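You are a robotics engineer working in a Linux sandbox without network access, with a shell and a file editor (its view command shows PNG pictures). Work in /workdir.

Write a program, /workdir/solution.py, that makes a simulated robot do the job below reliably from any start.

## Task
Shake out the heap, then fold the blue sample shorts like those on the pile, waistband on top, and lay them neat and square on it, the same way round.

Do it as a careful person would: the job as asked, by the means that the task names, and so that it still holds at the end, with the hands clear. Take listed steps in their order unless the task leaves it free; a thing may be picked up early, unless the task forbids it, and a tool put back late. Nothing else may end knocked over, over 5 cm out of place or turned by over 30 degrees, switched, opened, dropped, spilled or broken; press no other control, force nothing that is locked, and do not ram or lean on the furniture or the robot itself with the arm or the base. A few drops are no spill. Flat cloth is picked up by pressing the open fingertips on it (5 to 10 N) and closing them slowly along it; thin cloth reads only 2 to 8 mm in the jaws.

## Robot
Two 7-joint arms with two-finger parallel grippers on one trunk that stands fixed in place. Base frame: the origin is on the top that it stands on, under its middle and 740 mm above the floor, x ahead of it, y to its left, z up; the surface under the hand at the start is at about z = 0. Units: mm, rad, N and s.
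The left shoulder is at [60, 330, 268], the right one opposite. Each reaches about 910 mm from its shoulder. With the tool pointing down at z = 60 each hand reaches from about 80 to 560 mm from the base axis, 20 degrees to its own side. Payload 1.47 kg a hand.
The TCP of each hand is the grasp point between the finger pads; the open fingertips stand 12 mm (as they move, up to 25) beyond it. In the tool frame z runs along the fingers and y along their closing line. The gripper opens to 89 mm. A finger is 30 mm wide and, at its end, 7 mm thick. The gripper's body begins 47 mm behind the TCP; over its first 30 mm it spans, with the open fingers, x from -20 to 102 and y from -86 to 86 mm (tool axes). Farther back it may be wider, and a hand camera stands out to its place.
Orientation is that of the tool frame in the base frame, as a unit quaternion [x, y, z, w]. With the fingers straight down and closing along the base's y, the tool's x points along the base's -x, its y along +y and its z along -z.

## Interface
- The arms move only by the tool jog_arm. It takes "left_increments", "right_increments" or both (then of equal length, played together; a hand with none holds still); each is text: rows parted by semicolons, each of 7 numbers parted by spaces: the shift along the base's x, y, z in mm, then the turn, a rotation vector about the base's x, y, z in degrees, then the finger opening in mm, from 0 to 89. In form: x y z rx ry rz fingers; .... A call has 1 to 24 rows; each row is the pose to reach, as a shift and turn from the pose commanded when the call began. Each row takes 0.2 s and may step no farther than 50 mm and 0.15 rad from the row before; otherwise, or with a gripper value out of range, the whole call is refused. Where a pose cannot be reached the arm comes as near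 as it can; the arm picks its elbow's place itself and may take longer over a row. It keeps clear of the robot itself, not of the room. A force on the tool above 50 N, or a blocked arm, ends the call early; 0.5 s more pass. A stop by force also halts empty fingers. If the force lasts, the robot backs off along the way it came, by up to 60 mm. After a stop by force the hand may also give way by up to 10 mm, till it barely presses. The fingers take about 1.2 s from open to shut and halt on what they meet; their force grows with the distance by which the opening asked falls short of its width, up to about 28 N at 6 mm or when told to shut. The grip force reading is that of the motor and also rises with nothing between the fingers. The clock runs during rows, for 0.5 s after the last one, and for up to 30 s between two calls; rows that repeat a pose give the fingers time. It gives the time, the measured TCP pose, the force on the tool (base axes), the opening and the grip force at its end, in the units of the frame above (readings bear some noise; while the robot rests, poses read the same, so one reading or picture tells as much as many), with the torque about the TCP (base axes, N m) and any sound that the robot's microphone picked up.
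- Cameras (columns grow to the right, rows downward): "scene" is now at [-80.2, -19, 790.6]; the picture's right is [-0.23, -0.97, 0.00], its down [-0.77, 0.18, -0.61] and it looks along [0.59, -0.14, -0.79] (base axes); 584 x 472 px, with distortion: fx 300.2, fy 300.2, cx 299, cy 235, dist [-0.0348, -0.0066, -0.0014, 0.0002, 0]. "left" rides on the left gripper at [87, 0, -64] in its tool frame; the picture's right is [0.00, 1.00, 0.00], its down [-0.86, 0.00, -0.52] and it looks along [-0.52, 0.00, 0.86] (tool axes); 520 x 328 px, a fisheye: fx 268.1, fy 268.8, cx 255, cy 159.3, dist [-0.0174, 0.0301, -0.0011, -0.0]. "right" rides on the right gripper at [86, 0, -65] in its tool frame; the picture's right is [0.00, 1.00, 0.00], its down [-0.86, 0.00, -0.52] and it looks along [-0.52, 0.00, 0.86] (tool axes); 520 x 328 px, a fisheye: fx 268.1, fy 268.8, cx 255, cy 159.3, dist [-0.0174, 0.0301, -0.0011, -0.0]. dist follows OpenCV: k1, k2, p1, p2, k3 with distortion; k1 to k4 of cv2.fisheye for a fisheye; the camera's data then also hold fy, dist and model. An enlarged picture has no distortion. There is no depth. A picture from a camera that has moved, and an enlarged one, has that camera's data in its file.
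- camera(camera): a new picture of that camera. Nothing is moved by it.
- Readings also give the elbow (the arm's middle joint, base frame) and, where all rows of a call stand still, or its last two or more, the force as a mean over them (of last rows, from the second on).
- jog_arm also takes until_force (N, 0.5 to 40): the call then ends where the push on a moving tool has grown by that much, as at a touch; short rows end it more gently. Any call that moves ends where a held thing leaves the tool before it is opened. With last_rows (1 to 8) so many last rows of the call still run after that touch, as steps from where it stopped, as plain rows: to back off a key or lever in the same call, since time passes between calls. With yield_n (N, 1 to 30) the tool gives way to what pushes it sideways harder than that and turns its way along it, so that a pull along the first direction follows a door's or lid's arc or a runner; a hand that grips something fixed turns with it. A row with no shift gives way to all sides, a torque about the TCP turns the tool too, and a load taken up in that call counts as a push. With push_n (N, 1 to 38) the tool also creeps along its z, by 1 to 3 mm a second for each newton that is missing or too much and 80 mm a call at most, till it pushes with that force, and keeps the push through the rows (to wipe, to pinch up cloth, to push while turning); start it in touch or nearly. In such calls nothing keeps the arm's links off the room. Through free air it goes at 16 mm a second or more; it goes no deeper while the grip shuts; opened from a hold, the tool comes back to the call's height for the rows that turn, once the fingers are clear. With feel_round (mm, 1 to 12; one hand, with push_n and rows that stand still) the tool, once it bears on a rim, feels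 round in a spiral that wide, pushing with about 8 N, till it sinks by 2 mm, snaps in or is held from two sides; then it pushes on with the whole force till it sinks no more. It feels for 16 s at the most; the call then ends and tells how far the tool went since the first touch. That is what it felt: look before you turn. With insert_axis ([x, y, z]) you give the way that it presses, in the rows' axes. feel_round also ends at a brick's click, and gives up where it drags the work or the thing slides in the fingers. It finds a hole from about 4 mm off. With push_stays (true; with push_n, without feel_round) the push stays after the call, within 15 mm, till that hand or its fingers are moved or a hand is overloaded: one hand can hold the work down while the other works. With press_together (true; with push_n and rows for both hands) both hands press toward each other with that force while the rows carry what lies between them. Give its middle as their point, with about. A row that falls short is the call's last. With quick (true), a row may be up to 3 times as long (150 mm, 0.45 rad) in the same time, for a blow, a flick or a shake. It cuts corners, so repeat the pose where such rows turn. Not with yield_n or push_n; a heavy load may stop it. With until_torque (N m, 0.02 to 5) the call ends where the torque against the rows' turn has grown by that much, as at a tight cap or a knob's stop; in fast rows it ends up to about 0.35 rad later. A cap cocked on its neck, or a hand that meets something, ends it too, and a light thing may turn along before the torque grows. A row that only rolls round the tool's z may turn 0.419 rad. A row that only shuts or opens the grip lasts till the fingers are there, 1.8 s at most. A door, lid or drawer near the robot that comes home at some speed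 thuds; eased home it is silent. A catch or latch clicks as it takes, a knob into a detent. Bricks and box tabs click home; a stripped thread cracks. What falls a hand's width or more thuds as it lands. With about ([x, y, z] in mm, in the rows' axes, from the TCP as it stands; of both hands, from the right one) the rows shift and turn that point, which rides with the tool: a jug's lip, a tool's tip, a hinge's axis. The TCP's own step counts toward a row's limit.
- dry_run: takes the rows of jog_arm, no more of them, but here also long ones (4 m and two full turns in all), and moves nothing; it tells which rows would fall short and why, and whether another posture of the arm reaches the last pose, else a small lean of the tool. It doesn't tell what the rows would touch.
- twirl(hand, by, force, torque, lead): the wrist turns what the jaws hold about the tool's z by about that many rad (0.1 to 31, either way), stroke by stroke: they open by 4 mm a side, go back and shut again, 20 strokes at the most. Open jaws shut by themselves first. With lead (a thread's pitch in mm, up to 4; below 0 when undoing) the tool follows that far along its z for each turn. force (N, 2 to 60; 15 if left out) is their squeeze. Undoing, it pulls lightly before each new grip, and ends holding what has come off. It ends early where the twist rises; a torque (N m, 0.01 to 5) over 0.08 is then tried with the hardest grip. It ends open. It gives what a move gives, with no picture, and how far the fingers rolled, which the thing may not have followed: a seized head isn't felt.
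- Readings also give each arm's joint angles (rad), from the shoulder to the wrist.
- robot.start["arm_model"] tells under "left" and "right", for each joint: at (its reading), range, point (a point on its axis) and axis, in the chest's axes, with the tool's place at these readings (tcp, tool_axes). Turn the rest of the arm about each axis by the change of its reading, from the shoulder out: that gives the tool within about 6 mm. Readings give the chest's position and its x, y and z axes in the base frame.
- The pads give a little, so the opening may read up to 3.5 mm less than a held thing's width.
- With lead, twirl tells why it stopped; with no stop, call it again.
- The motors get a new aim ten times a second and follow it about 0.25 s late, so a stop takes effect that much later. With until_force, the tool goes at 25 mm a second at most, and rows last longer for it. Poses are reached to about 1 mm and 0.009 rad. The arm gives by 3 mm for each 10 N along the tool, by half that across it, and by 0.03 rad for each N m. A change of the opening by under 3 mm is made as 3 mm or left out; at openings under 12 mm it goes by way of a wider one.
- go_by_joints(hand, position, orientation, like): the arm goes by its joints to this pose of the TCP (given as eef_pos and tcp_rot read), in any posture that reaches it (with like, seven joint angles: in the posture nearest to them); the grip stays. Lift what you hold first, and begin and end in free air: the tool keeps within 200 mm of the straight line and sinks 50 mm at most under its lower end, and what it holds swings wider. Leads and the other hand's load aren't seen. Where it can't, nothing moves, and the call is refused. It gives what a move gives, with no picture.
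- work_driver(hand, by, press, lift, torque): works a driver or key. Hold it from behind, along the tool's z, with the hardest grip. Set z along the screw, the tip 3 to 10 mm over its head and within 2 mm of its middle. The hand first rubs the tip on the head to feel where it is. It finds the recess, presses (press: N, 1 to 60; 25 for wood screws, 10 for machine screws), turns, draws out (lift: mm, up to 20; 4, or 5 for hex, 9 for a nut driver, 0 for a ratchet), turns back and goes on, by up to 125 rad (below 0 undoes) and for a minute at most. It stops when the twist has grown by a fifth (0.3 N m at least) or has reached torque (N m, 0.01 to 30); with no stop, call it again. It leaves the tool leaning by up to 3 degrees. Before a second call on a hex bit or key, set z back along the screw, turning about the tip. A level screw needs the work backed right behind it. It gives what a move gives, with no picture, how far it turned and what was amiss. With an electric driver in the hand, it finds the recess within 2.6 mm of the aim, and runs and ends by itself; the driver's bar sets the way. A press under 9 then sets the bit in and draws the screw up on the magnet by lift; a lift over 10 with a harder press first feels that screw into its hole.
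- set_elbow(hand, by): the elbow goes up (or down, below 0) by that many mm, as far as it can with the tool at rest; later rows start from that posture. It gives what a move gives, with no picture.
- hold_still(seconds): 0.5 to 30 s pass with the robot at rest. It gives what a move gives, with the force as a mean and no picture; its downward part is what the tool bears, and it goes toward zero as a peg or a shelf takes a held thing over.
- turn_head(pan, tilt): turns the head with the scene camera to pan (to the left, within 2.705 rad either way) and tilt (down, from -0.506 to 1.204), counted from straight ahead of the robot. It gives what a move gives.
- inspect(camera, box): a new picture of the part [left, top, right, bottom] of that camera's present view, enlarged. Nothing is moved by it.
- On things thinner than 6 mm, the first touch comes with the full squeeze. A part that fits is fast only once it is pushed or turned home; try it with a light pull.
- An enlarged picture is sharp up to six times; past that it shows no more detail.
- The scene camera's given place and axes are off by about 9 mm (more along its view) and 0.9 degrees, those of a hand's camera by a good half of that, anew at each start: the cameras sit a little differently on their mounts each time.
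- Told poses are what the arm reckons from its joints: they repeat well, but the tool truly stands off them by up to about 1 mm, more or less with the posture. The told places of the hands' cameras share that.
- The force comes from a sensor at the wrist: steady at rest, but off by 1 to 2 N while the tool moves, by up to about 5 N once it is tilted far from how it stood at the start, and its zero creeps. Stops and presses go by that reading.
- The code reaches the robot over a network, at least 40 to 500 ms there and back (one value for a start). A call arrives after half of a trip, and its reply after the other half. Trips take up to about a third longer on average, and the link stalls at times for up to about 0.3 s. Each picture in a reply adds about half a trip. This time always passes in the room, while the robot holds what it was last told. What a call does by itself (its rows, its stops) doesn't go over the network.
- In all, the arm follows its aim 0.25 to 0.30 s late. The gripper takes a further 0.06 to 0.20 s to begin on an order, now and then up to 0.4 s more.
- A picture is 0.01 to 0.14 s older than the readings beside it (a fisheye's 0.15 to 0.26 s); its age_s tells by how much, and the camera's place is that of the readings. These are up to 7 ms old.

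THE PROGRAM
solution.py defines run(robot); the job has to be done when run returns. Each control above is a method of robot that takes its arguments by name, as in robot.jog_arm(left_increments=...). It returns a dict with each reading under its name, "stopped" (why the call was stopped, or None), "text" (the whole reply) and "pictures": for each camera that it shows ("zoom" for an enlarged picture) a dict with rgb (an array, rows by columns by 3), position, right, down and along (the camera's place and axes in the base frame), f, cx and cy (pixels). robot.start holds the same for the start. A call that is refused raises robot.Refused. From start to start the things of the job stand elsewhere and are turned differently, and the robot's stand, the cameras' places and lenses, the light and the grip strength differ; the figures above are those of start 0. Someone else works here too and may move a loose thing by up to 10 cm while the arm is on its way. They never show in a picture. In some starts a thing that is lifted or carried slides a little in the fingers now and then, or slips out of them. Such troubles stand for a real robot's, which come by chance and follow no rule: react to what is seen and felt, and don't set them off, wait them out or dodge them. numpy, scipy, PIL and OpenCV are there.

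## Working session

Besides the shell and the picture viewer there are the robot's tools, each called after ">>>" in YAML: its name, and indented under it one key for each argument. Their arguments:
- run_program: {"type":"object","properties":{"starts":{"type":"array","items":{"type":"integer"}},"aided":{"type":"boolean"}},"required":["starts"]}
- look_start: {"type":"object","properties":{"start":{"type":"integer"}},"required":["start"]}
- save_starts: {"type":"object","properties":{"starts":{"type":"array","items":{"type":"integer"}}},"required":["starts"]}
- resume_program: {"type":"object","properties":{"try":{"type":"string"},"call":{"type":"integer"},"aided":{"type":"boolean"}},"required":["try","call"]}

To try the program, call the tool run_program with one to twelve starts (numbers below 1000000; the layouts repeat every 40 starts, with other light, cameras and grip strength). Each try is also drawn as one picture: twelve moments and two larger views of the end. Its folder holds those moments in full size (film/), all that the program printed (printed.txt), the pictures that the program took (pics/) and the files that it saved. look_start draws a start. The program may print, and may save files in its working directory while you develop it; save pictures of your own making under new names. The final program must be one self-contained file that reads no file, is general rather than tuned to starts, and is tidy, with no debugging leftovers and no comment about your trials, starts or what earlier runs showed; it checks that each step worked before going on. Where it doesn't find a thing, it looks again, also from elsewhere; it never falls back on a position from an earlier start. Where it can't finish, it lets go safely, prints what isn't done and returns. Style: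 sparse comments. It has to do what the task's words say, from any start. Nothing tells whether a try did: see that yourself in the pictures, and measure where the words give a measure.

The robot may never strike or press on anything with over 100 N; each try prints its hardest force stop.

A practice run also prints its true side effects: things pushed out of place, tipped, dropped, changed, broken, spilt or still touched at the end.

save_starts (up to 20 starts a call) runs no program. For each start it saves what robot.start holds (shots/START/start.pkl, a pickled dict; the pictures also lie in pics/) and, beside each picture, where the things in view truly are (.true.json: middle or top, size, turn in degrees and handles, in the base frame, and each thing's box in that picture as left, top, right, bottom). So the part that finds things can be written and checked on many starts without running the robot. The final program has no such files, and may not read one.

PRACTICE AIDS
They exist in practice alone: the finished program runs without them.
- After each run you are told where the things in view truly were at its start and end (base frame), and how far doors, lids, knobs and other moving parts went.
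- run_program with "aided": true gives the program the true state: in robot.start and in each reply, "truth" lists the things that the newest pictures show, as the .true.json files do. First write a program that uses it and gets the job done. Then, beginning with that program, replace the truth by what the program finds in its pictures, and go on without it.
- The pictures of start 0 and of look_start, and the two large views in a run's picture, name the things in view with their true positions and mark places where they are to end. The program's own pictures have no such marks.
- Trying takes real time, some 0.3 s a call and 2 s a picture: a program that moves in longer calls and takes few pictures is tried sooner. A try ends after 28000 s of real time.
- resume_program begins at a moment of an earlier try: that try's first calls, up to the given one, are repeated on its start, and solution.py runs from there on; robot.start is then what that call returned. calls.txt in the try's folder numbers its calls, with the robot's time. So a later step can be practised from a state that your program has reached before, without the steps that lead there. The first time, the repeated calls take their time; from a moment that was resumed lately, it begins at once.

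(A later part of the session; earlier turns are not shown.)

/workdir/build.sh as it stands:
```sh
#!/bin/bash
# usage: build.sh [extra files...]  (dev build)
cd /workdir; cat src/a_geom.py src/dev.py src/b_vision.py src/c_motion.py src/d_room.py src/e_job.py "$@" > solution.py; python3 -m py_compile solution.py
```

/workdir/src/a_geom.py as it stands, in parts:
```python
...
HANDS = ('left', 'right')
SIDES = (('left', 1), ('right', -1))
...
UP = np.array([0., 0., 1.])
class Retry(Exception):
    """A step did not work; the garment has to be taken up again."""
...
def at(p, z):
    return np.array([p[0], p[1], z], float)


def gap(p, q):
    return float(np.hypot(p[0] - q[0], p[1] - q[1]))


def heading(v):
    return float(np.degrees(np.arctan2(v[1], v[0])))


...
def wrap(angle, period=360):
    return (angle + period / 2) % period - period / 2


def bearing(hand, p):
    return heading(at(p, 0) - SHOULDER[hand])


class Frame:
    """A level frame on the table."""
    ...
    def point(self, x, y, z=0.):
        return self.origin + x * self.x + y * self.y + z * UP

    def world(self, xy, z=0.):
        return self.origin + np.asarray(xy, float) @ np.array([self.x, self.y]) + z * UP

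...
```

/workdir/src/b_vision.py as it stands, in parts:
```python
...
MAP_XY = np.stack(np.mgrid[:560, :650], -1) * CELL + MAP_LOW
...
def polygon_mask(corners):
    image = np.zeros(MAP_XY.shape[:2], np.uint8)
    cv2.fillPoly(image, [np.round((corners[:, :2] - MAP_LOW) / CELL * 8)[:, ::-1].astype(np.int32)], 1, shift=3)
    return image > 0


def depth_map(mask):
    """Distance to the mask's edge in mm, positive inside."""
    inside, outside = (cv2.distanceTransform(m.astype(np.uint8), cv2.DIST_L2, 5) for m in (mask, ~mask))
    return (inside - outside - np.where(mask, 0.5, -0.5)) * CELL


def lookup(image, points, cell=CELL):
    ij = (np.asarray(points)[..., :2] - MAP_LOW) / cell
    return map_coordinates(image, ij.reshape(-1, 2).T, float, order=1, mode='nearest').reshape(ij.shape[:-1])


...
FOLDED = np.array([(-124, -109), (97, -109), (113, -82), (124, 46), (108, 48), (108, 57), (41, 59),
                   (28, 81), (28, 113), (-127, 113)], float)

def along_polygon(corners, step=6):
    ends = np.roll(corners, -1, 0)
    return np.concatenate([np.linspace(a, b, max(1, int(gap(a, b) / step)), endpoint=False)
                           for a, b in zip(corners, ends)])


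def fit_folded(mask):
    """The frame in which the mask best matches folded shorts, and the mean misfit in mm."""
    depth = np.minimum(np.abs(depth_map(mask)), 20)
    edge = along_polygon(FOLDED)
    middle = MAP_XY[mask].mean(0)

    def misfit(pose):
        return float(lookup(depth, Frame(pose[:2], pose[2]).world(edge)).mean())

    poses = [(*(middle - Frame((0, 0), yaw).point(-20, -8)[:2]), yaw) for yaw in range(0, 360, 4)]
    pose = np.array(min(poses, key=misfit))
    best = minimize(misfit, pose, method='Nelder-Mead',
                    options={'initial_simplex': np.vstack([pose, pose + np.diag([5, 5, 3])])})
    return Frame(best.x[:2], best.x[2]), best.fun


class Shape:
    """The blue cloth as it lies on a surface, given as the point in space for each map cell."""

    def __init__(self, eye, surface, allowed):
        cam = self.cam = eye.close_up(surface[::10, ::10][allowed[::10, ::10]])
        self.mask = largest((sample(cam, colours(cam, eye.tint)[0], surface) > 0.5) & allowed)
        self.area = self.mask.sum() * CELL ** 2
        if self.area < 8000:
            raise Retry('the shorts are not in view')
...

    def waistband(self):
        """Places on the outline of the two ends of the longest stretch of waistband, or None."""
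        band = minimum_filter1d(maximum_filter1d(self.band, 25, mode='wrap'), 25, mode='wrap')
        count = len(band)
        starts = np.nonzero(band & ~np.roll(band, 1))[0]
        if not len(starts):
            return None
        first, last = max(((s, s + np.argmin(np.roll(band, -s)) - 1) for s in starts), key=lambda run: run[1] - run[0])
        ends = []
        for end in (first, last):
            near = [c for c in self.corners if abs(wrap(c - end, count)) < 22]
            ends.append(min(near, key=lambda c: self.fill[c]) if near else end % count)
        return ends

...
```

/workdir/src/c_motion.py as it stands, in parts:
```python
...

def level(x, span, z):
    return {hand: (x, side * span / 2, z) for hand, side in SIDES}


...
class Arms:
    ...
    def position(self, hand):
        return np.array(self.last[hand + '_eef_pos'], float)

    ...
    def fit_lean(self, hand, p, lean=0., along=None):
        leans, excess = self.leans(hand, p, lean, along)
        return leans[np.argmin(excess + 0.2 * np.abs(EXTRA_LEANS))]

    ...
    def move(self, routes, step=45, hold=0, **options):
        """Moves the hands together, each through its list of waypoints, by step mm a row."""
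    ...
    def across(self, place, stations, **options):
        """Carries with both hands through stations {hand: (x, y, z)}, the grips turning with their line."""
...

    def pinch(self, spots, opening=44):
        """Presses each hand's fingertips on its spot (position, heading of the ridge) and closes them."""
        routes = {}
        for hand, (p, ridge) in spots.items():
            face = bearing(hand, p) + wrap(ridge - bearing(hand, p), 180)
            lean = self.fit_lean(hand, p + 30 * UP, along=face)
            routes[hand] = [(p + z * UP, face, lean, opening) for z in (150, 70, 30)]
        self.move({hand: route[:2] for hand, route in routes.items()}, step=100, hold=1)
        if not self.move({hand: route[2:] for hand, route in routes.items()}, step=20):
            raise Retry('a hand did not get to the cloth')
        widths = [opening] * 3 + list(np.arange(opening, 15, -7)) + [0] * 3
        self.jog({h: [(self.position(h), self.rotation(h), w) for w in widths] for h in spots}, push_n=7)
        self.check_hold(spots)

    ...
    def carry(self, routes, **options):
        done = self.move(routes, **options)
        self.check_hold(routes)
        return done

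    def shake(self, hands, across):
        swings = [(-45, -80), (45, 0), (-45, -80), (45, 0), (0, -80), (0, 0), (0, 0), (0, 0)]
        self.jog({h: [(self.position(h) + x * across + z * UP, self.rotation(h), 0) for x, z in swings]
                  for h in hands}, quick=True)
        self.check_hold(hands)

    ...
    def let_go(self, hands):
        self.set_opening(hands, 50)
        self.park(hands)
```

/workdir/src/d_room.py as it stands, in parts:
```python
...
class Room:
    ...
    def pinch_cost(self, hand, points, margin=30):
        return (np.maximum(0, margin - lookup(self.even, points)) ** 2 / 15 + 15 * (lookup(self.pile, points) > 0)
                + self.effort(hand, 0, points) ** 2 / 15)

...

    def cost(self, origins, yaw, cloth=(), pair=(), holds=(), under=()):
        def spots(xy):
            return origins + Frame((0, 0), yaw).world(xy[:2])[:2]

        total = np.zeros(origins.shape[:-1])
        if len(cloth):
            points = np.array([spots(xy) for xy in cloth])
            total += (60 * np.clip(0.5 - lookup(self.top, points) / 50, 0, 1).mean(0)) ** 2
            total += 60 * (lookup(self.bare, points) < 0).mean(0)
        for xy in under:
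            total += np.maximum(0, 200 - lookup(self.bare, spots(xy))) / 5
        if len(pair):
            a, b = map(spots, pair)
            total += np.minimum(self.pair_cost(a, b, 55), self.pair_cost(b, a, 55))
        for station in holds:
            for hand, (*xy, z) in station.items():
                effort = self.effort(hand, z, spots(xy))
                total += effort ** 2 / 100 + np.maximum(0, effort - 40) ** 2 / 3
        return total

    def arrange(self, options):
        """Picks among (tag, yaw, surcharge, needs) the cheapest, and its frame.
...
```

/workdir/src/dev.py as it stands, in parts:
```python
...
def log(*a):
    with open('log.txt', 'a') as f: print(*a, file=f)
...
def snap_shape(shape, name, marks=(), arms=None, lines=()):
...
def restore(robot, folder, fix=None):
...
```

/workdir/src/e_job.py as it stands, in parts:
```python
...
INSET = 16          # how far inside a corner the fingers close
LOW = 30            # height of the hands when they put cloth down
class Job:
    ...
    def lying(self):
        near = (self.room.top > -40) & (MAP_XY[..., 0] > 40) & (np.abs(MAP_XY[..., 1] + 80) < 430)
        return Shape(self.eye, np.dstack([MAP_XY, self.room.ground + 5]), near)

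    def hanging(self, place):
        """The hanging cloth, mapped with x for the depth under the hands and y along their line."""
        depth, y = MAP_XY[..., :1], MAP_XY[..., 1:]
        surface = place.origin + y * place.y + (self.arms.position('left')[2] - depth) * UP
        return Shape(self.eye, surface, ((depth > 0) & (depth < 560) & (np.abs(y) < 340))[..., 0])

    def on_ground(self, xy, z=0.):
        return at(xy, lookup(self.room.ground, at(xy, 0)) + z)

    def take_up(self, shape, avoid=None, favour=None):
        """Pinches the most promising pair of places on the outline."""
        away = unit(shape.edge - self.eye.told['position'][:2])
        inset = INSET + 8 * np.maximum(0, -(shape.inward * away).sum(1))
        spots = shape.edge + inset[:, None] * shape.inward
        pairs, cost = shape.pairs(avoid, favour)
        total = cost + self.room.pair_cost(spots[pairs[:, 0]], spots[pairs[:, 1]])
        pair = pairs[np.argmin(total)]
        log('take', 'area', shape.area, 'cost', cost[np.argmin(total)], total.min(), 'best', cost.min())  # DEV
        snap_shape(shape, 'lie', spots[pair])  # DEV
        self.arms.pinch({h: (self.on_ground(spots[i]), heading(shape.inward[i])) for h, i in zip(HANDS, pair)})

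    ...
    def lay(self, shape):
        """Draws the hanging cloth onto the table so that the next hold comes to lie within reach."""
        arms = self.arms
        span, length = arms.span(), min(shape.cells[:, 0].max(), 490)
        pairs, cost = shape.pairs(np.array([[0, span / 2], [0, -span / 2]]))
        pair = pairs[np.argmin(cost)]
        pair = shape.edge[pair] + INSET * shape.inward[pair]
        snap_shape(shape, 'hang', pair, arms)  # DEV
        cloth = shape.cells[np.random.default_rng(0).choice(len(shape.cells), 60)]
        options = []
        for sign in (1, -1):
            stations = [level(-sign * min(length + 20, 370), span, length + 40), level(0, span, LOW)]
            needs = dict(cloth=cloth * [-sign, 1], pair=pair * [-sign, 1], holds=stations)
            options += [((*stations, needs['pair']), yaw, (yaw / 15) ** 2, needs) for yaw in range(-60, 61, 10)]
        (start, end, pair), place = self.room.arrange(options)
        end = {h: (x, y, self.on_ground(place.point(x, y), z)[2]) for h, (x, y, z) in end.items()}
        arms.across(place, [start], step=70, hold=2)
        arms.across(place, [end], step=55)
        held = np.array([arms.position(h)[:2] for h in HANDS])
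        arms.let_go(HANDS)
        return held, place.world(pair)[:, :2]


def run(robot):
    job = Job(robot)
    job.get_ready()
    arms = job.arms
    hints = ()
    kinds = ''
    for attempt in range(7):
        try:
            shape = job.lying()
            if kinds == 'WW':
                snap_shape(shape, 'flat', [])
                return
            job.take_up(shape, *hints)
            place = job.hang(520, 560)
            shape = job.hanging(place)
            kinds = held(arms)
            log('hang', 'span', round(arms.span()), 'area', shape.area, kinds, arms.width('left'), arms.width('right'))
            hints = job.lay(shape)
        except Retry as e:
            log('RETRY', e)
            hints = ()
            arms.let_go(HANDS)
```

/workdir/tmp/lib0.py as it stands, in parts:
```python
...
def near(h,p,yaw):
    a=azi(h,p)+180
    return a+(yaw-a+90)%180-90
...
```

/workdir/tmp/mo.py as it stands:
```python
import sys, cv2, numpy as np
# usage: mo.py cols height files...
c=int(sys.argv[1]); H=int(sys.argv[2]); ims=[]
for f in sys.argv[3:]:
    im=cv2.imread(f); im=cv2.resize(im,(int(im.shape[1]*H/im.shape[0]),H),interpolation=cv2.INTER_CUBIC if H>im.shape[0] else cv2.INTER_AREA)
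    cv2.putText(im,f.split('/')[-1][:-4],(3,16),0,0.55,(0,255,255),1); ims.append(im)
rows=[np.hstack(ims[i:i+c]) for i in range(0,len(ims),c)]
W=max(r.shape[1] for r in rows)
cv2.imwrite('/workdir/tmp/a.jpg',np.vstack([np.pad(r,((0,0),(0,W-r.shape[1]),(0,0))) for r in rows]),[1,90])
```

>>> run_program:
  starts: [22]
  aided: true

```text
start 22: the program ran to its end; ended at 50 s after 52 calls; force stops 0; side effects: none; picture: runs/017_start22/film.png
truly, at the start (base frame, mm): blue sample shorts middle [325.0, -163.0, 32.0], its own corners (two of the hem, then the upper outer ends) [[365.0, -204.0, 1.0], [337.0, -77.0, 2.0], [288.0, -112.0, 2.0], [278.0, -248.0, 1.0]], the middle of its top edge [217.0, -160.0, 4.0], 23% lying open; folded shorts middle [316.0, 148.0, 30.0], turned 105.0 degrees; folded shorts middle [312.0, 140.0, 14.0], turned 102.0 degrees; sample board middle [313.0, 142.0, 3.0], turned 104.0 degrees
truly, at the end (base frame, mm): blue sample shorts middle [325.0, -163.0, 32.0], its own corners (two of the hem, then the upper outer ends) [[365.0, -204.0, 1.0], [337.0, -77.0, 2.0], [288.0, -112.0, 2.0], [278.0, -248.0, 1.0]], the middle of its top edge [217.0, -160.0, 4.0], 23% lying open; folded shorts middle [316.0, 148.0, 30.0], turned 105.0 degrees; folded shorts middle [312.0, 140.0, 14.0], turned 102.0 degrees; sample board middle [313.0, 142.0, 3.0], turned 104.0 degrees
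```

```bash
cd /workdir; grep DRY runs/017_start22/log.txt | sed -E 's/(row [0-9]+)(, [0-9]+)+/\1../' | cut -c1-200; python3 tmp/mo.py 3 380 runs/017_start22/v*.jpg
```

```text
out 24 DRY span 300-10k every row is in reach
out 12 DRY span 300-10k every row is in reach
out 0 DRY span 300-10k right hand would fall short: row 23.. (row 23: the arm would meet the other arm; short by 9.0 mm and 0.0 rad; no clear posture reaches the last pose from here; it does with the 
same 24 DRY span 300-10k every row is in reach
same 12 DRY span 300-10k every row is in reach
same 0 DRY span 300-10k right hand would fall short: row 23.. (row 23: the arm would meet the other arm; short by 9.0 mm and 0.0 rad; no clear posture reaches the last pose from here; it does with the
in 24 DRY span 300-10k every row is in reach
in 12 DRY span 300-10k every row is in reach
in 0 DRY span 300-10k right hand would fall short: row 23.. (row 23: the arm would meet the other arm; short by 9.0 mm and 0.0 rad; no clear posture reaches the last pose from here; it does with the t
perp 24 DRY span 300-10k every row is in reach
perp 12 DRY span 300-10k every row is in reach
perp 0 DRY span 300-10k right hand would fall short: row 23.. (row 23: the arm would meet the other arm; short by 13.0 mm and 0.0 rad; no clear posture reaches the last pose from here; it does with th
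perp0 24 DRY span 300-10k every row is in reach
perp0 12 DRY span 300-10k every row is in reach
perp0 0 DRY span 300-10k right hand would fall short: row 23.. (row 23: the arm would meet the other arm; short by 12.0 mm and 0.0 rad; no clear posture reaches the last pose from here; it does with t
diag 24 DRY span 300-10k every row is in reach
diag 12 DRY span 300-10k every row is in reach
diag 0 DRY span 300-10k right hand would fall short: row 23.. (row 23: the arm would meet the other arm; short by 10.0 mm and 0.0 rad; no clear posture reaches the last pose from here; it does with th
diagin 24 DRY span 300-10k every row is in reach
diagin 12 DRY span 300-10k every row is in reach
diagin 0 DRY span 300-10k right hand would fall short: row 23.. (row 23: the arm would meet the other arm; short by 9.0 mm and 0.0 rad; no clear posture reaches the last pose from here; it does with t
```

View /workdir/tmp/a.jpg

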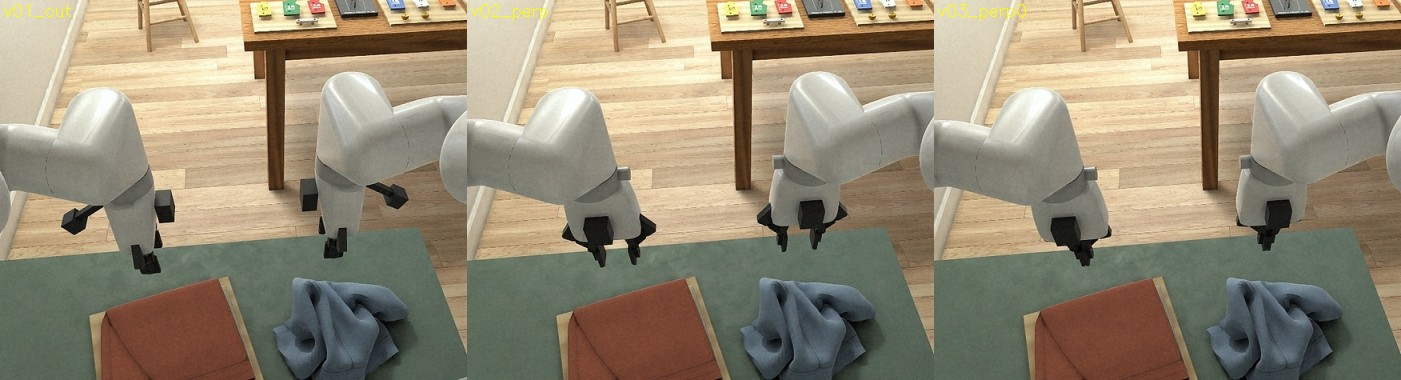

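```bash
cd /workdir; python3 - <<'E'
p='src/b_vision.py'; s=open(p).read()
old=s[s.index("def fit_folded"):s.index("class Shape")]
new='''def fit_outline(mask, corners, frames):
    """The frame, near the best of those given, in which the mask matches the polygon, and the misfit in mm."""
    depth = np.minimum(np.abs(depth_map(mask)), 25)
    edge = along_polygon(corners)

    def misfit(pose):
        return float(lookup(depth, Frame(pose[:2], pose[2]).world(edge)).mean())

    pose = min((np.array([*f.origin[:2], f.yaw]) for f in frames), key=misfit)
    best = minimize(misfit, pose, method='Nelder-Mead',
                    options={'initial_simplex': np.vstack([pose, pose + np.diag([8, 8, 4])])})
    return Frame(best.x[:2], best.x[2]), best.fun


def fit_folded(mask):
    middle = MAP_XY[mask].mean(0)
    frames = [Frame(middle - Frame((0, 0), yaw).point(-20, -8)[:2], yaw) for yaw in range(0, 360, 4)]
    return fit_outline(mask, FOLDED, frames)


'''
s=s.replace(old,new)
s=s.replace('''

def along_polygon''','''
# Outlines of the shorts halved and open: x from the waistband down the legs, y from the centre seam.
HALF = np.array([(0, 0), (0, 150), (222, 219), (375, 255), (400, 55), (240, 0)], float)
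WHOLE = np.vstack([HALF[1:], HALF[-2:0:-1] * [1, -1]])


def along_polygon''')
s=s.replace('''    def waistband(self):''','''    def corner(self, near, reach=45):
        """The sharpest place on the outline within reach of a point."""
        distance = np.linalg.norm(self.edge - near[:2], axis=1)
        if distance.min() > reach:
            raise Retry('a corner is not where it should be')
        return self.edge[np.argmin(self.fill + distance / 1000 + (distance > reach))]

    def waistband(self):''')
open(p,'w').write(s)

p='src/d_room.py'; s=open(p).read()
s=s.replace("cloth=(), pair=(), holds=(), under=()):","cloth=(), pair=(), pinches=(), holds=(), under=()):")
s=s.replace("""        for station in holds:""","""        for hand, xy in pinches:
            total += self.pinch_cost(hand, spots(xy), 55)
        for station in holds:""")
open(p,'w').write(s)

p='src/c_motion.py'; s=open(p).read()
old=s[s.index("    def pinch("):s.index("        self.move({hand: route[:2]")]
new='''    def pinch(self, spots, opening=44):
        """Presses each hand's fingertips on its spot (position, face, lean) and closes them."""
        routes = {}
        for hand, (p, face, lean) in spots.items():
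            lean = self.fit_lean(hand, p + 30 * UP, lean, along=face)
            routes[hand] = [(p + z * UP, face, lean, opening) for z in (150, 70, 30)]
'''
s=s.replace(old,new)
s=s.replace('''def level(x''','''def easy_face(hand, p, ridge):
    """Of the two faces that pinch up a ridge with this heading, the one that twists the wrist less."""
    return bearing(hand, p) + wrap(ridge - bearing(hand, p), 180)


def level(x''')
open(p,'w').write(s)
p='src/e_job.py'; s=open(p).read()
s=s.replace("self.arms.pinch({h: (self.on_ground(spots[i]), heading(shape.inward[i])) for h, i in zip(HANDS, pair)})",
"self.arms.pinch({h: (self.on_ground(spots[i]), easy_face(h, spots[i], heading(shape.inward[i])), 0)\n                         for h, i in zip(HANDS, pair)})")
old=s[s.index("def run(robot)"):]
new='''    def sample_of(self, corners):
        cells = MAP_XY[polygon_mask(corners)]
        return cells[np.random.default_rng(0).choice(len(cells), 80)]

    def spread(self):
        """Draws the shorts, hanging by the ends of the waistband, out flat; returns their frame."""
        arms = self.arms
        span = arms.span()
        stations = [level(x, span, x + 15) for x in (430, 230)] + [level(12, span, LOW)]
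        pinches = [('right', (15, -135)), ('right', (15, 135)), ('left', (15, 135)), ('right', (15, 15))]
        needs = dict(cloth=self.sample_of(WHOLE), pinches=pinches, holds=stations)
        _, frame = self.room.arrange([(None, yaw, (yaw / 15) ** 2, needs) for yaw in range(-60, 61, 5)])
        arms.across(frame, stations[:1], step=70, hold=6)
        arms.across(frame, stations[1:], step=25)
        arms.let_go(HANDS)
        return frame

    def halve(self, frame):
        """Lays the right end of the waistband on the left one."""
        arms = self.arms
        shape = self.lying()
        left, right = (shape.corner(frame.point(0, y)) for y in (150, -150))
        frame = Frame((left + right) / 2, heading(left - right) - 90)
        reach = gap(left, right) / 2 - INSET
        snap_shape(shape, 'flat', [left, right], lines=[frame.world(WHOLE)])  # DEV
        spot = self.on_ground(frame.point(INSET + 2, -reach))
        arms.pinch({'right': (spot, easy_face('right', spot, frame.yaw), 0)})
        arms.carry({'right': [(frame.point(INSET + x, y * reach, z), None, None, 0)
                              for x, y, z in ((0, -0.8, 90), (0, 0, 130), (0, 0.7, 80), (0, 0.97, 36))]}, step=25)
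        arms.let_go(['right'])
        return frame

    def lift_half(self, frame):
        arms = self.arms
        shape = self.lying()
        outer, inner = (shape.corner(frame.point(0, y), 60) for y in (150, 0))
        frame = Frame(inner, heading(outer - inner) - 90)
        spots = {'left': frame.point(14, gap(outer, inner) - 18), 'right': frame.point(14, 18)}
        snap_shape(shape, 'half', spots.values(), lines=[frame.world(HALF)])  # DEV
        arms.pinch({h: (self.on_ground(spots[h]), frame.yaw + 90 * side, -12 * side * frame.y) for h, side in SIDES})
        return frame
'''
s=s.replace(old,new).replace("        return held, place.world(pair)[:, :2]\n\n\n","        return held, place.world(pair)[:, :2]\n\n")
open(p,'w').write(s)
E
cat > tmp/x2.py <<'E'


def half_pose(place, x, span, z, tilt, lean=12):
    t = np.radians(tilt)
    return {h: (place.point(x, side * span / 2 * np.cos(t), z + side * span / 2 * np.sin(t)), place.yaw + 90 * side, (tilt - lean * side) * place.y, 0) for h, side in SIDES}


def run(robot):
    job = restore(robot, '015_start0', [3, 4, -2, 0, -11, 3]); arms = job.arms
    frame = job.spread()
    frame = job.halve(frame)
    frame = job.lift_half(frame)
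    span = arms.span()
    arms.carry({h: [w] for h, w in half_pose(Frame((arms.position('left') + arms.position('right')) / 2, frame.yaw), 80, span, 200, 0).items()}, step=30)
    place = Frame((520, -150), 0)
    arms.carry({h: [w] for h, w in half_pose(place, 0, span, 470, 0).items()}, step=40, hold=5)
    snap_shape(job.hanging(place), 'hh0', [], arms)
    arms.shake(HANDS, place.x)
    snap_shape(job.hanging(place), 'hh0s', [], arms)
    for tilt in (-10, 10):
        arms.carry({h: [w] for h, w in half_pose(place, 0, span, 470, tilt).items()}, step=40, hold=5)
        arms.shake(HANDS, place.x)
        snap_shape(job.hanging(place), 'hh%d' % tilt, [], arms)
E
./build.sh tmp/x2.py
```

```text
(no output)
```

>>> resume_program:
  try: "015_start0"
  call: 57
  aided: true

```text
start 0: the program ran to its end; ended at 164 s after 46 calls; force stops 1, the hardest at 54 N; side effects: sample is still touched; picture: runs/018_start0/film.png
truly, at the start (base frame, mm): blue sample shorts middle [486.0, -188.0, 32.0], its own corners (two of the hem, then the upper outer ends) [[429.0, -188.0, 1.0], [538.0, -258.0, 2.0], [548.0, -199.0, 2.0], [459.0, -96.0, 1.0]], the middle of its top edge [565.0, -115.0, 4.0], 23% lying open; folded shorts middle [239.0, 113.0, 30.0], turned 153.0 degrees; folded shorts middle [242.0, 105.0, 14.0], turned 151.0 degrees; sample board middle [241.0, 107.0, 3.0], turned 152.0 degrees; graded nest leaflet middle [541.0, -827.0, 120.0], turned 135.0 degrees
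truly, at the end (base frame, mm): blue sample shorts middle [505.0, -150.0, 301.0], its own corners (two of the hem, then the upper outer ends) [[465.0, -83.0, 90.0], [489.0, -119.0, 131.0], [524.0, -112.0, 462.0], [499.0, -119.0, 470.0]], the middle of its top edge [510.0, -210.0, 442.0], 11% lying open
```

```bash
cd /workdir; grep -v "^   truth" runs/018_start0/log.txt | cut -c1-190 | head -44; python3 tmp/mo.py 3 560 runs/018_start0/v*.jpg
```

```text
table [ 812. -160.    0.] 135.0 790.5453813665604 pile [238. 112.   0.] 152.02379503691094 1.390011689242433
arrange 27 Non [ 295. -230.    0.] 30.0
l t90.5 [599. 103. 445.] err [-1.  1.  0.] face -111 [11. -5.] F [ 1.  0. -1.] w 3.5 g 27.8 q 0.1 0.3 0.4 1.1 -0.1 1.5 -1.5 el-672 377s
r t90.5 [ 735. -133.  445.] err [-1.  1.  0.] face -19 [32.  9.] F [-0.  0. -1.] w 2.0 g 27.9 q 0.2 0.4 0.2 1.1 -0.1 1.1 0.7 el-281 377s
l t95.9 [252. -98.  47.] err [ 0. -1.  1.] face -111 [-0. -0.] F [ 2. -0.  0.] w 3.5 g 28.3 q 0.6 0.4 0.6 2.2 -0.3 0.6 -0.6 el-605 405s
r t95.9 [ 388. -333.   47.] err [-0. -0. -0.] face -19 [-2.  0.] F [-0.  1.  0.] w 2.0 g 27.7 q -0.0 -0.1 0.0 2.7 0.0 0.5 0.3 el-161 405s
l t96.6 [ 237. -106.   30.] err [ 1. -1.  4.] face -111 [ 0. -0.] F [3. 1. 7.] w 3.9 g 27.6 q 0.6 0.4 0.5 2.2 -0.4 0.6 -0.5 el-601 410s
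r t96.6 [ 373. -342.   30.] err [2. 0. 3.] face -19 [ 0. -0.] F [0. 2. 5.] w 2.0 g 27.8 q -0.1 -0.1 0.0 2.8 0.0 0.4 0.3 el-160 410s
l t99.5 [ 238. -108.   34.] err [ 0. -1.  2.] face -111 [ 0. -0.] F [ 0.  0. -0.] w 49.1 g 0.1 q 0.6 0.4 0.5 2.2 -0.4 0.6 -0.5 el-601 423s
r t99.5 [ 375. -341.   33.] err [0. 0. 1.] face -19 [-0. -0.] F [ 0.  0. -0.] w 49.5 g 0.1 q -0.1 -0.1 0.0 2.8 0.0 0.4 0.3 el-159 423s
l t102.9 [450. 420. 380.] err [-1.  3. -6.] face 13 [-1. -1.] F [ 0.  0. -0.] w 88.9 g 0.0 q -0.2 -0.2 -0.0 1.9 0.0 1.5 -0.0 el-588 431s
r t102.9 [ 640. -440.  380.] err [-2. -1. -4.] face -10 [ 3. -0.] F [-0.  0.  0.] w 88.5 g 0.1 q -0.2 0.4 -0.0 1.1 0.0 1.6 -0.0 el-231 431s
r t105.7 [ 365. -329.   70.] err [-1. -0.  0.] face 30 [-15.  -1.] F [0. 0. 0.] w 43.7 g 0.1 q -0.1 -0.1 0.1 2.6 -0.0 0.9 -0.5 el-164 437s
r t106.9 [ 365. -329.   30.] err [ 0. -0. -1.] face 30 [-1. -1.] F [0. 0. 0.] w 43.7 g 0.0 q -0.1 -0.1 0.1 2.8 -0.0 0.4 -0.5 el-162 440s
r t112.0 [ 366. -329.   29.] err [ 2.  1. -2.] face 31 [-1. -1.] F [0. 1. 7.] w 5.1 g 27.8 q -0.1 -0.1 0.1 2.8 -0.0 0.4 -0.5 el-164 464s
r t115.8 [ 244. -127.   36.] err [-1. -1. -1.] face 31 [-30.  -6.] F [ 0. -2.  6.] w 4.7 g 27.9 q 0.3 0.1 0.4 2.5 0.2 1.0 -0.0 el-225 482s
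r t118.2 [ 242. -127.   35.] err [-0.  0.  0.] face 31 [-30.  -6.] F [-0.  1.  2.] w 49.9 g 0.0 q 0.3 0.1 0.4 2.5 0.2 1.0 -0.0 el-224 491s
r t120.4 [ 640. -440.  380.] err [-1. -1. -2.] face -11 [ 3. -0.] F [0. 0. 0.] w 88.9 g 0.1 q -0.2 0.4 -0.0 1.1 0.0 1.6 -0.0 el-232 499s
l t125.0 [ 224. -122.   70.] err [-0.  0. -0.] face 116 [  5. -11.] F [ 1.  0. -0.] w 44.5 g 0.1 q 1.0 0.2 0.2 2.4 -0.2 0.4 -2.9 el-570 506s
r t125.0 [ 267. -212.   70.] err [-0.  1.  0.] face -64 [-28.  34.] F [ 0.  0. -0.] w 44.1 g 0.1 q -0.0 -0.1 0.0 2.7 0.7 1.1 0.7 el-163 506s
l t126.1 [ 224. -122.   30.] err [ 0. -1.  1.] face 115 [  5. -11.] F [0. 1. 1.] w 44.5 g 0.2 q 1.0 0.3 0.2 2.4 -0.2 0.2 -2.9 el-563 510s
r t126.1 [ 267. -212.   30.] err [0. 0. 2.] face -64 [-19.  39.] F [-1.  1.  6.] w 44.1 g 0.4 q -0.0 0.0 0.0 2.8 0.9 0.9 0.4 el-176 510s
l t130.7 [ 225. -123.   31.] err [ 1. -3.  2.] face 115 [  6. -11.] F [2. 0. 8.] w 10.1 g 27.1 q 1.0 0.3 0.2 2.4 -0.3 0.2 -2.8 el-562 539s
r t130.7 [ 267. -212.   32.] err [2. 0. 1.] face -65 [-18.  40.] F [ 2.  2. 11.] w 8.2 g 27.2 q -0.0 0.0 0.0 2.8 0.9 0.9 0.3 el-176 539s
l t136.1 [ 259. -110.  107.] err [-1. -3. -1.] face -85 [  6. -13.] F [  2. -12.  -1.] w 5.1 g 27.7 q 1.3 0.1 -0.2 2.4 0.0 0.4 -0.4 el-570 578s
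r t136.1 [ 301. -196.  107.] err [-3.  4. -3.] face -64 [-30.  17.] F [-1. 12. -1.] w 8.2 g 27.1 q 0.1 -0.1 0.2 2.5 0.4 1.2 1.1 el-164 578s
l t138.9 [291. -95. 181.] err [-36. -29. -36.] face -24 [  8. -10.] F [ 1. -0.  0.] w 5.1 g 27.4 q 1.3 0.1 -0.2 2.3 -0.1 0.6 0.9 el-575 597s
r t138.9 [ 333. -181.  181.] err [-13.   4. -41.] face -67 [-35.   6.] F [-0. -0. -2.] w 5.1 g 20.1 q 0.1 0.0 0.2 2.3 0.3 1.4 1.4 el-186 597s
    ['stopped in row 12 (left hand): the force on the tool passed its limit at 54 N (the readings are from after the stop) (hand on the other arm); the commanded pose is now the measured one
l t144.3 [ 520. -102.  470.] err [-7. -8.  1.] face 89 [ 10. -23.] F [-3. -8. -0.] w 5.1 g 27.8 q 1.0 0.3 -0.4 1.1 0.3 1.4 2.2 el-598 634s
r t144.3 [ 520. -198.  470.] err [0. 4. 0.] face -90 [ 0. 12.] F [ 4.  9. -2.] w 5.1 g 20.3 q 0.0 0.1 0.2 1.3 0.2 1.7 1.8 el-196 634s
l t145.4 [ 520. -102.  470.] err [-1. -2.  0.] face 90 [ 11. -23.] F [ -3. -12.  -1.] w 5.1 g 28.0 q 1.0 0.3 -0.4 1.1 0.4 1.4 2.2 el-596 642s
r t145.4 [ 520. -198.  470.] err [-0.  4.  1.] face -90 [-0. 12.] F [ 4. 13. -1.] w 5.1 g 20.5 q 0.0 0.1 0.2 1.3 0.2 1.8 1.8 el-198 642s
l t149.9 [ 519. -104.  470.] err [ 3.  4. -0.] face 90 [ 11. -22.] F [-1. -7. -1.] w 4.7 g 27.5 q 1.0 0.4 -0.5 1.1 0.4 1.4 2.2 el-593 674s
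r t149.9 [ 520. -194.  471.] err [-0. -3. -0.] face -90 [-0. 12.] F [ 2.  8. -1.] w 5.1 g 20.1 q 0.0 0.1 0.2 1.3 0.2 1.8 1.8 el-198 674s
l t152.4 [ 520. -103.  462.] err [-0. -0.  2.] face 90 [  4. -26.] F [-0. -8.  0.] w 4.7 g 28.0 q 1.0 0.4 -0.5 1.0 0.5 1.5 2.1 el-603 690s
r t152.4 [ 520. -197.  478.] err [ 0. -0. -1.] face -90 [-0.  2.] F [ 1.  9. -3.] w 5.1 g 21.1 q 0.1 0.2 0.2 1.1 0.0 1.9 1.9 el-219 690s
l t157.1 [ 520. -103.  464.] err [ 0.  1. -0.] face 90 [  5. -26.] F [-0. -8.  0.] w 4.7 g 27.9 q 1.0 0.4 -0.5 1.0 0.6 1.5 2.1 el-599 715s
r t157.1 [ 520. -197.  478.] err [0. 0. 0.] face -90 [-0.  2.] F [ 1.  8. -3.] w 5.5 g 21.5 q 0.1 0.2 0.2 1.1 0.0 1.9 1.9 el-220 715s
l t159.8 [ 520. -103.  478.] err [ 1.  1. -2.] face 90 [ 16. -17.] F [-1. -5. -2.] w 4.7 g 28.3 q 1.1 0.4 -0.6 1.0 0.3 1.4 2.2 el-580 731s
r t159.8 [ 520. -197.  462.] err [-0. -2.  2.] face -90 [ 0. 22.] F [2. 6. 0.] w 5.5 g 21.1 q -0.0 0.0 0.1 1.4 0.4 1.7 1.7 el-182 731s
l t163.8 [ 521. -102.  476.] err [ 0. -0. -1.] face 90 [ 16. -17.] F [-1. -5. -2.] w 4.7 g 27.6 q 1.2 0.4 -0.7 1.0 0.3 1.4 2.2 el-578 756s
r t163.8 [ 520. -199.  464.] err [ 0. -0. -0.] face -90 [ 0. 22.] F [ 2.  5. -0.] w 5.5 g 20.4 q -0.0 0.0 0.1 1.4 0.4 1.7 1.7 el-182 756s
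```

View /workdir/tmp/a.jpg

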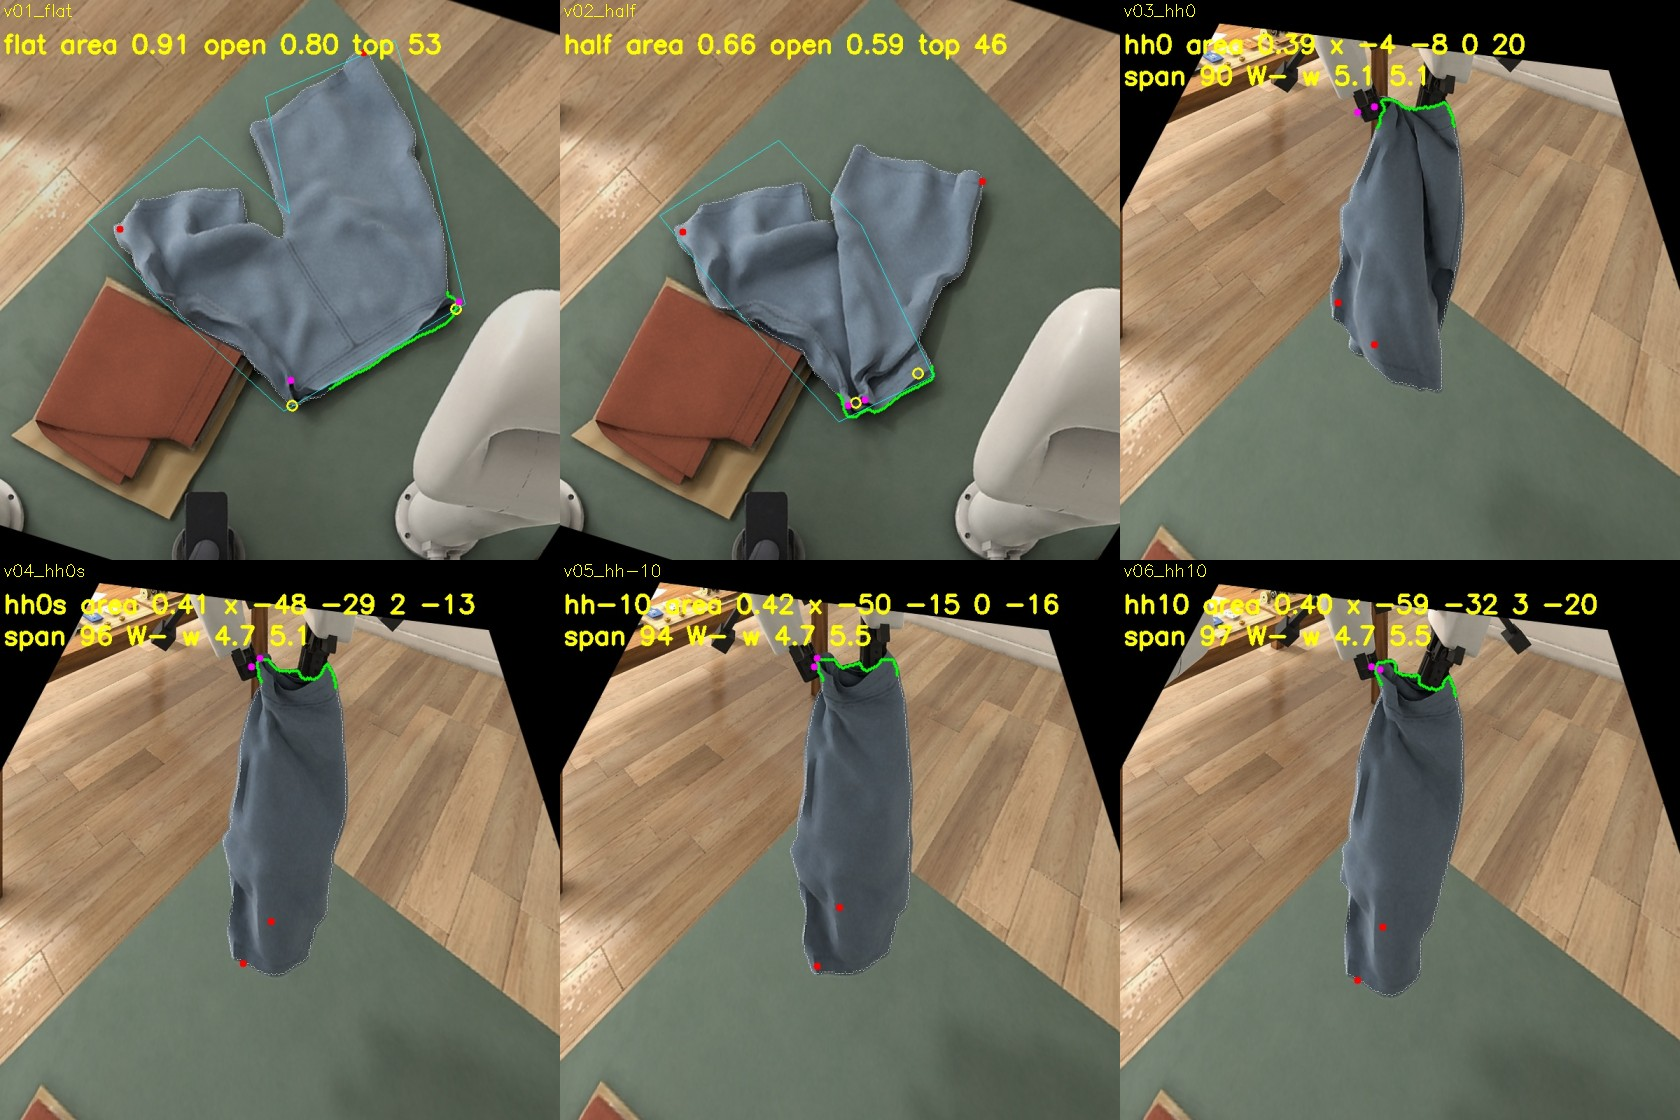

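```bash
cd /workdir; head -12 runs/018_start0/calls.txt; grep truth runs/018_start0/log.txt | head -1; cat > tmp/x2.py <<'E'


def run(robot):
    job = restore(robot, '015_start0', [3, 4, -2, 0, -11, 3]); arms = job.arms
    shape = job.lying()
    top, crotch = np.array([308., -226.]), np.array([468., -118.])
    frame, misfit = fit_outline(shape.mask, WHOLE, [Frame((300, -228), 30)])
    notch = shape.edge[np.argmax(shape.fill - np.linalg.norm(shape.edge - frame.point(240, 0)[:2], axis=1) / 500)]
    top = shape.edge[np.argmin(np.linalg.norm(shape.edge - frame.origin[:2], axis=1))]
    frame = Frame(top, heading(notch - top)); L = gap(top, notch)
    spots = {'right': frame.point(24, 0), 'left': frame.point(L - 16, 0)}
    snap_shape(shape, 'flat', spots.values(), lines=[frame.world(WHOLE)])
    log('centre', L, misfit)
    arms.pinch({h: (p, frame.yaw, 0) for h, p in spots.items()})
    span = arms.span()
    arms.carry({h: [(at(arms.position(h), 200), None, None, 0)] for h in HANDS}, step=30)
    place = Frame((500, -150), -10)
    arms.across(place, [level(0, span, 400)], step=30, hold=4)
    snap_shape(job.hanging(place), 'c0', [], arms)
    arms.shake(HANDS, place.x)
    snap_shape(job.hanging(place), 'c0s', [], arms)
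    t = np.radians(35)
    arms.across(place, [{h: (0, side * span / 2 * np.cos(t), 420 - side * span / 2 * np.sin(t)) for h, side in SIDES}], step=30, hold=4)
    snap_shape(job.hanging(place), 'c35', [], arms)
    place = Frame((560, -230), -45)
    arms.across(place, [level(-290, span, 310)], step=30, hold=4)
    arms.across(place, [level(0, span, 32)], step=25)
    arms.let_go(HANDS)
    snap_shape(job.lying(), 'half', [])
E
./build.sh tmp/x2.py
```

```text
1 3.2 s go_by_joints
2 4.8 s jog_arm
3 8.9 s go_by_joints
4 10.0 s turn_head
5 10.1 s camera
6 11.7 s jog_arm
7 11.7 s inspect
8 11.8 s inspect
9 13.4 s jog_arm
10 13.4 s inspect
11 13.5 s inspect
12 15.4 s jog_arm
   truth open 0.8 top 53.0 corners [[471, 126, 5], [710, -217, 17], [357, -346, 26], [240, -111, 41]] neck [275.0, -228.0, 9.0]
```

```bash
cd /workdir; sed -n 56,72p runs/018_start0/calls.txt
```

```text
56 85.8 s inspect
57 85.9 s inspect
58 87.0 s hold_still
59 90.5 s jog_arm
60 95.9 s jog_arm
61 96.6 s jog_arm
62 99.5 s jog_arm
63 102.9 s jog_arm
64 103.0 s inspect
65 103.1 s inspect
66 103.2 s inspect
67 103.2 s inspect
68 103.3 s inspect
69 105.7 s jog_arm
70 106.9 s jog_arm
71 112.0 s jog_arm
72 115.8 s jog_arm
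```

>>> resume_program:
  try: "018_start0"
  call: 63
  aided: true

```text
start 0: the program ran to its end; ended at 133 s after 26 calls; force stops 0; side effects: none; picture: runs/019_start0/film.png
truly, at the start (base frame, mm): blue sample shorts middle [486.0, -188.0, 32.0], its own corners (two of the hem, then the upper outer ends) [[429.0, -188.0, 1.0], [538.0, -258.0, 2.0], [548.0, -199.0, 2.0], [459.0, -96.0, 1.0]], the middle of its top edge [565.0, -115.0, 4.0], 23% lying open; folded shorts middle [239.0, 113.0, 30.0], turned 153.0 degrees; folded shorts middle [242.0, 105.0, 14.0], turned 151.0 degrees; sample board middle [241.0, 107.0, 3.0], turned 152.0 degrees; graded nest leaflet middle [541.0, -827.0, 120.0], turned 135.0 degrees
truly, at the end (base frame, mm): blue sample shorts middle [362.0, -21.0, 24.0], its own corners (two of the hem, then the upper outer ends) [[454.0, 157.0, 1.0], [512.0, 15.0, 1.0], [232.0, -152.0, 1.0], [232.0, -89.0, 4.0]], the middle of its top edge [203.0, -101.0, 14.0], 31% lying open
```

```bash
cd /workdir; cat > tmp/sh.sh <<'E'
#!/bin/bash
# short log of a run folder
grep -v "^   truth" /workdir/runs/$1/log.txt | sed -E 's/ q .* el/ el/; s/ +/ /g; s/\. / /g; s/\.\]/]/g; s/\[ /[/g; s/-0([] ])/0\1/g' | cut -c1-${2:-150}
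E
chmod +x tmp/sh.sh; tmp/sh.sh 019_start0 | head -12; python3 tmp/mo.py 3 500 runs/019_start0/v*.jpg
```

```text
table [812 -160 0] 135.0 790.5453813665604 pile [238 112 0] 152.02379503691094 1.390011689242433
centre 225.6014184352572 11.344467029330863
r t106.7 [301 -226 70] err [63 -41 122] face 28 [-24 -13] F [0 -1 1] w 43.7 g 0.0 el-159 73s
l t106.7 [449 -114 70] err [-3 103 123] face 32 [-1 1] F [0 0 -1] w 44.1 g 0.0 el-645 73s
 ['left hand out of reach, approached as far as the arm can: row 6 (row 6: the arm would meet the other arm; short by 14.0 mm and 0.017 rad)', 'right 
r t109.3 [301 -226 30] err [2 0 1] face 37 [-9 -7] F [0 0 0] w 43.7 g 0.1 el-163 76s
l t109.3 [449 -114 30] err [4 3 3] face 37 [0 0] F [0 0 0] w 44.1 g 0.1 el-656 76s
r t114.8 [303 -226 31] err [1 0 -2] face 37 [-9 -7] F [1 -1 7] w 7.4 g 22.9 el-164 103s
l t114.8 [454 -111 33] err [1 -1 -5] face 37 [1 -1] F [0 0 6] w 4.3 g 27.8 el-656 103s
l t116.0 [454 -112 200] err [-2 2 -92] face 37 [0 0] F [0 -1 -1] w 3.9 g 27.7 el-649 108s
r t116.0 [304 -225 200] err [-1 -1 -106] face 37 [-23 -12] F [1 1 0] w 7.4 g 22.5 el-165 108s
 ['right hand out of reach, approached as far as the arm can: row 3 (row 3: the arm would meet the other arm; short by 18.0 mm and 0.052 rad)']
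```

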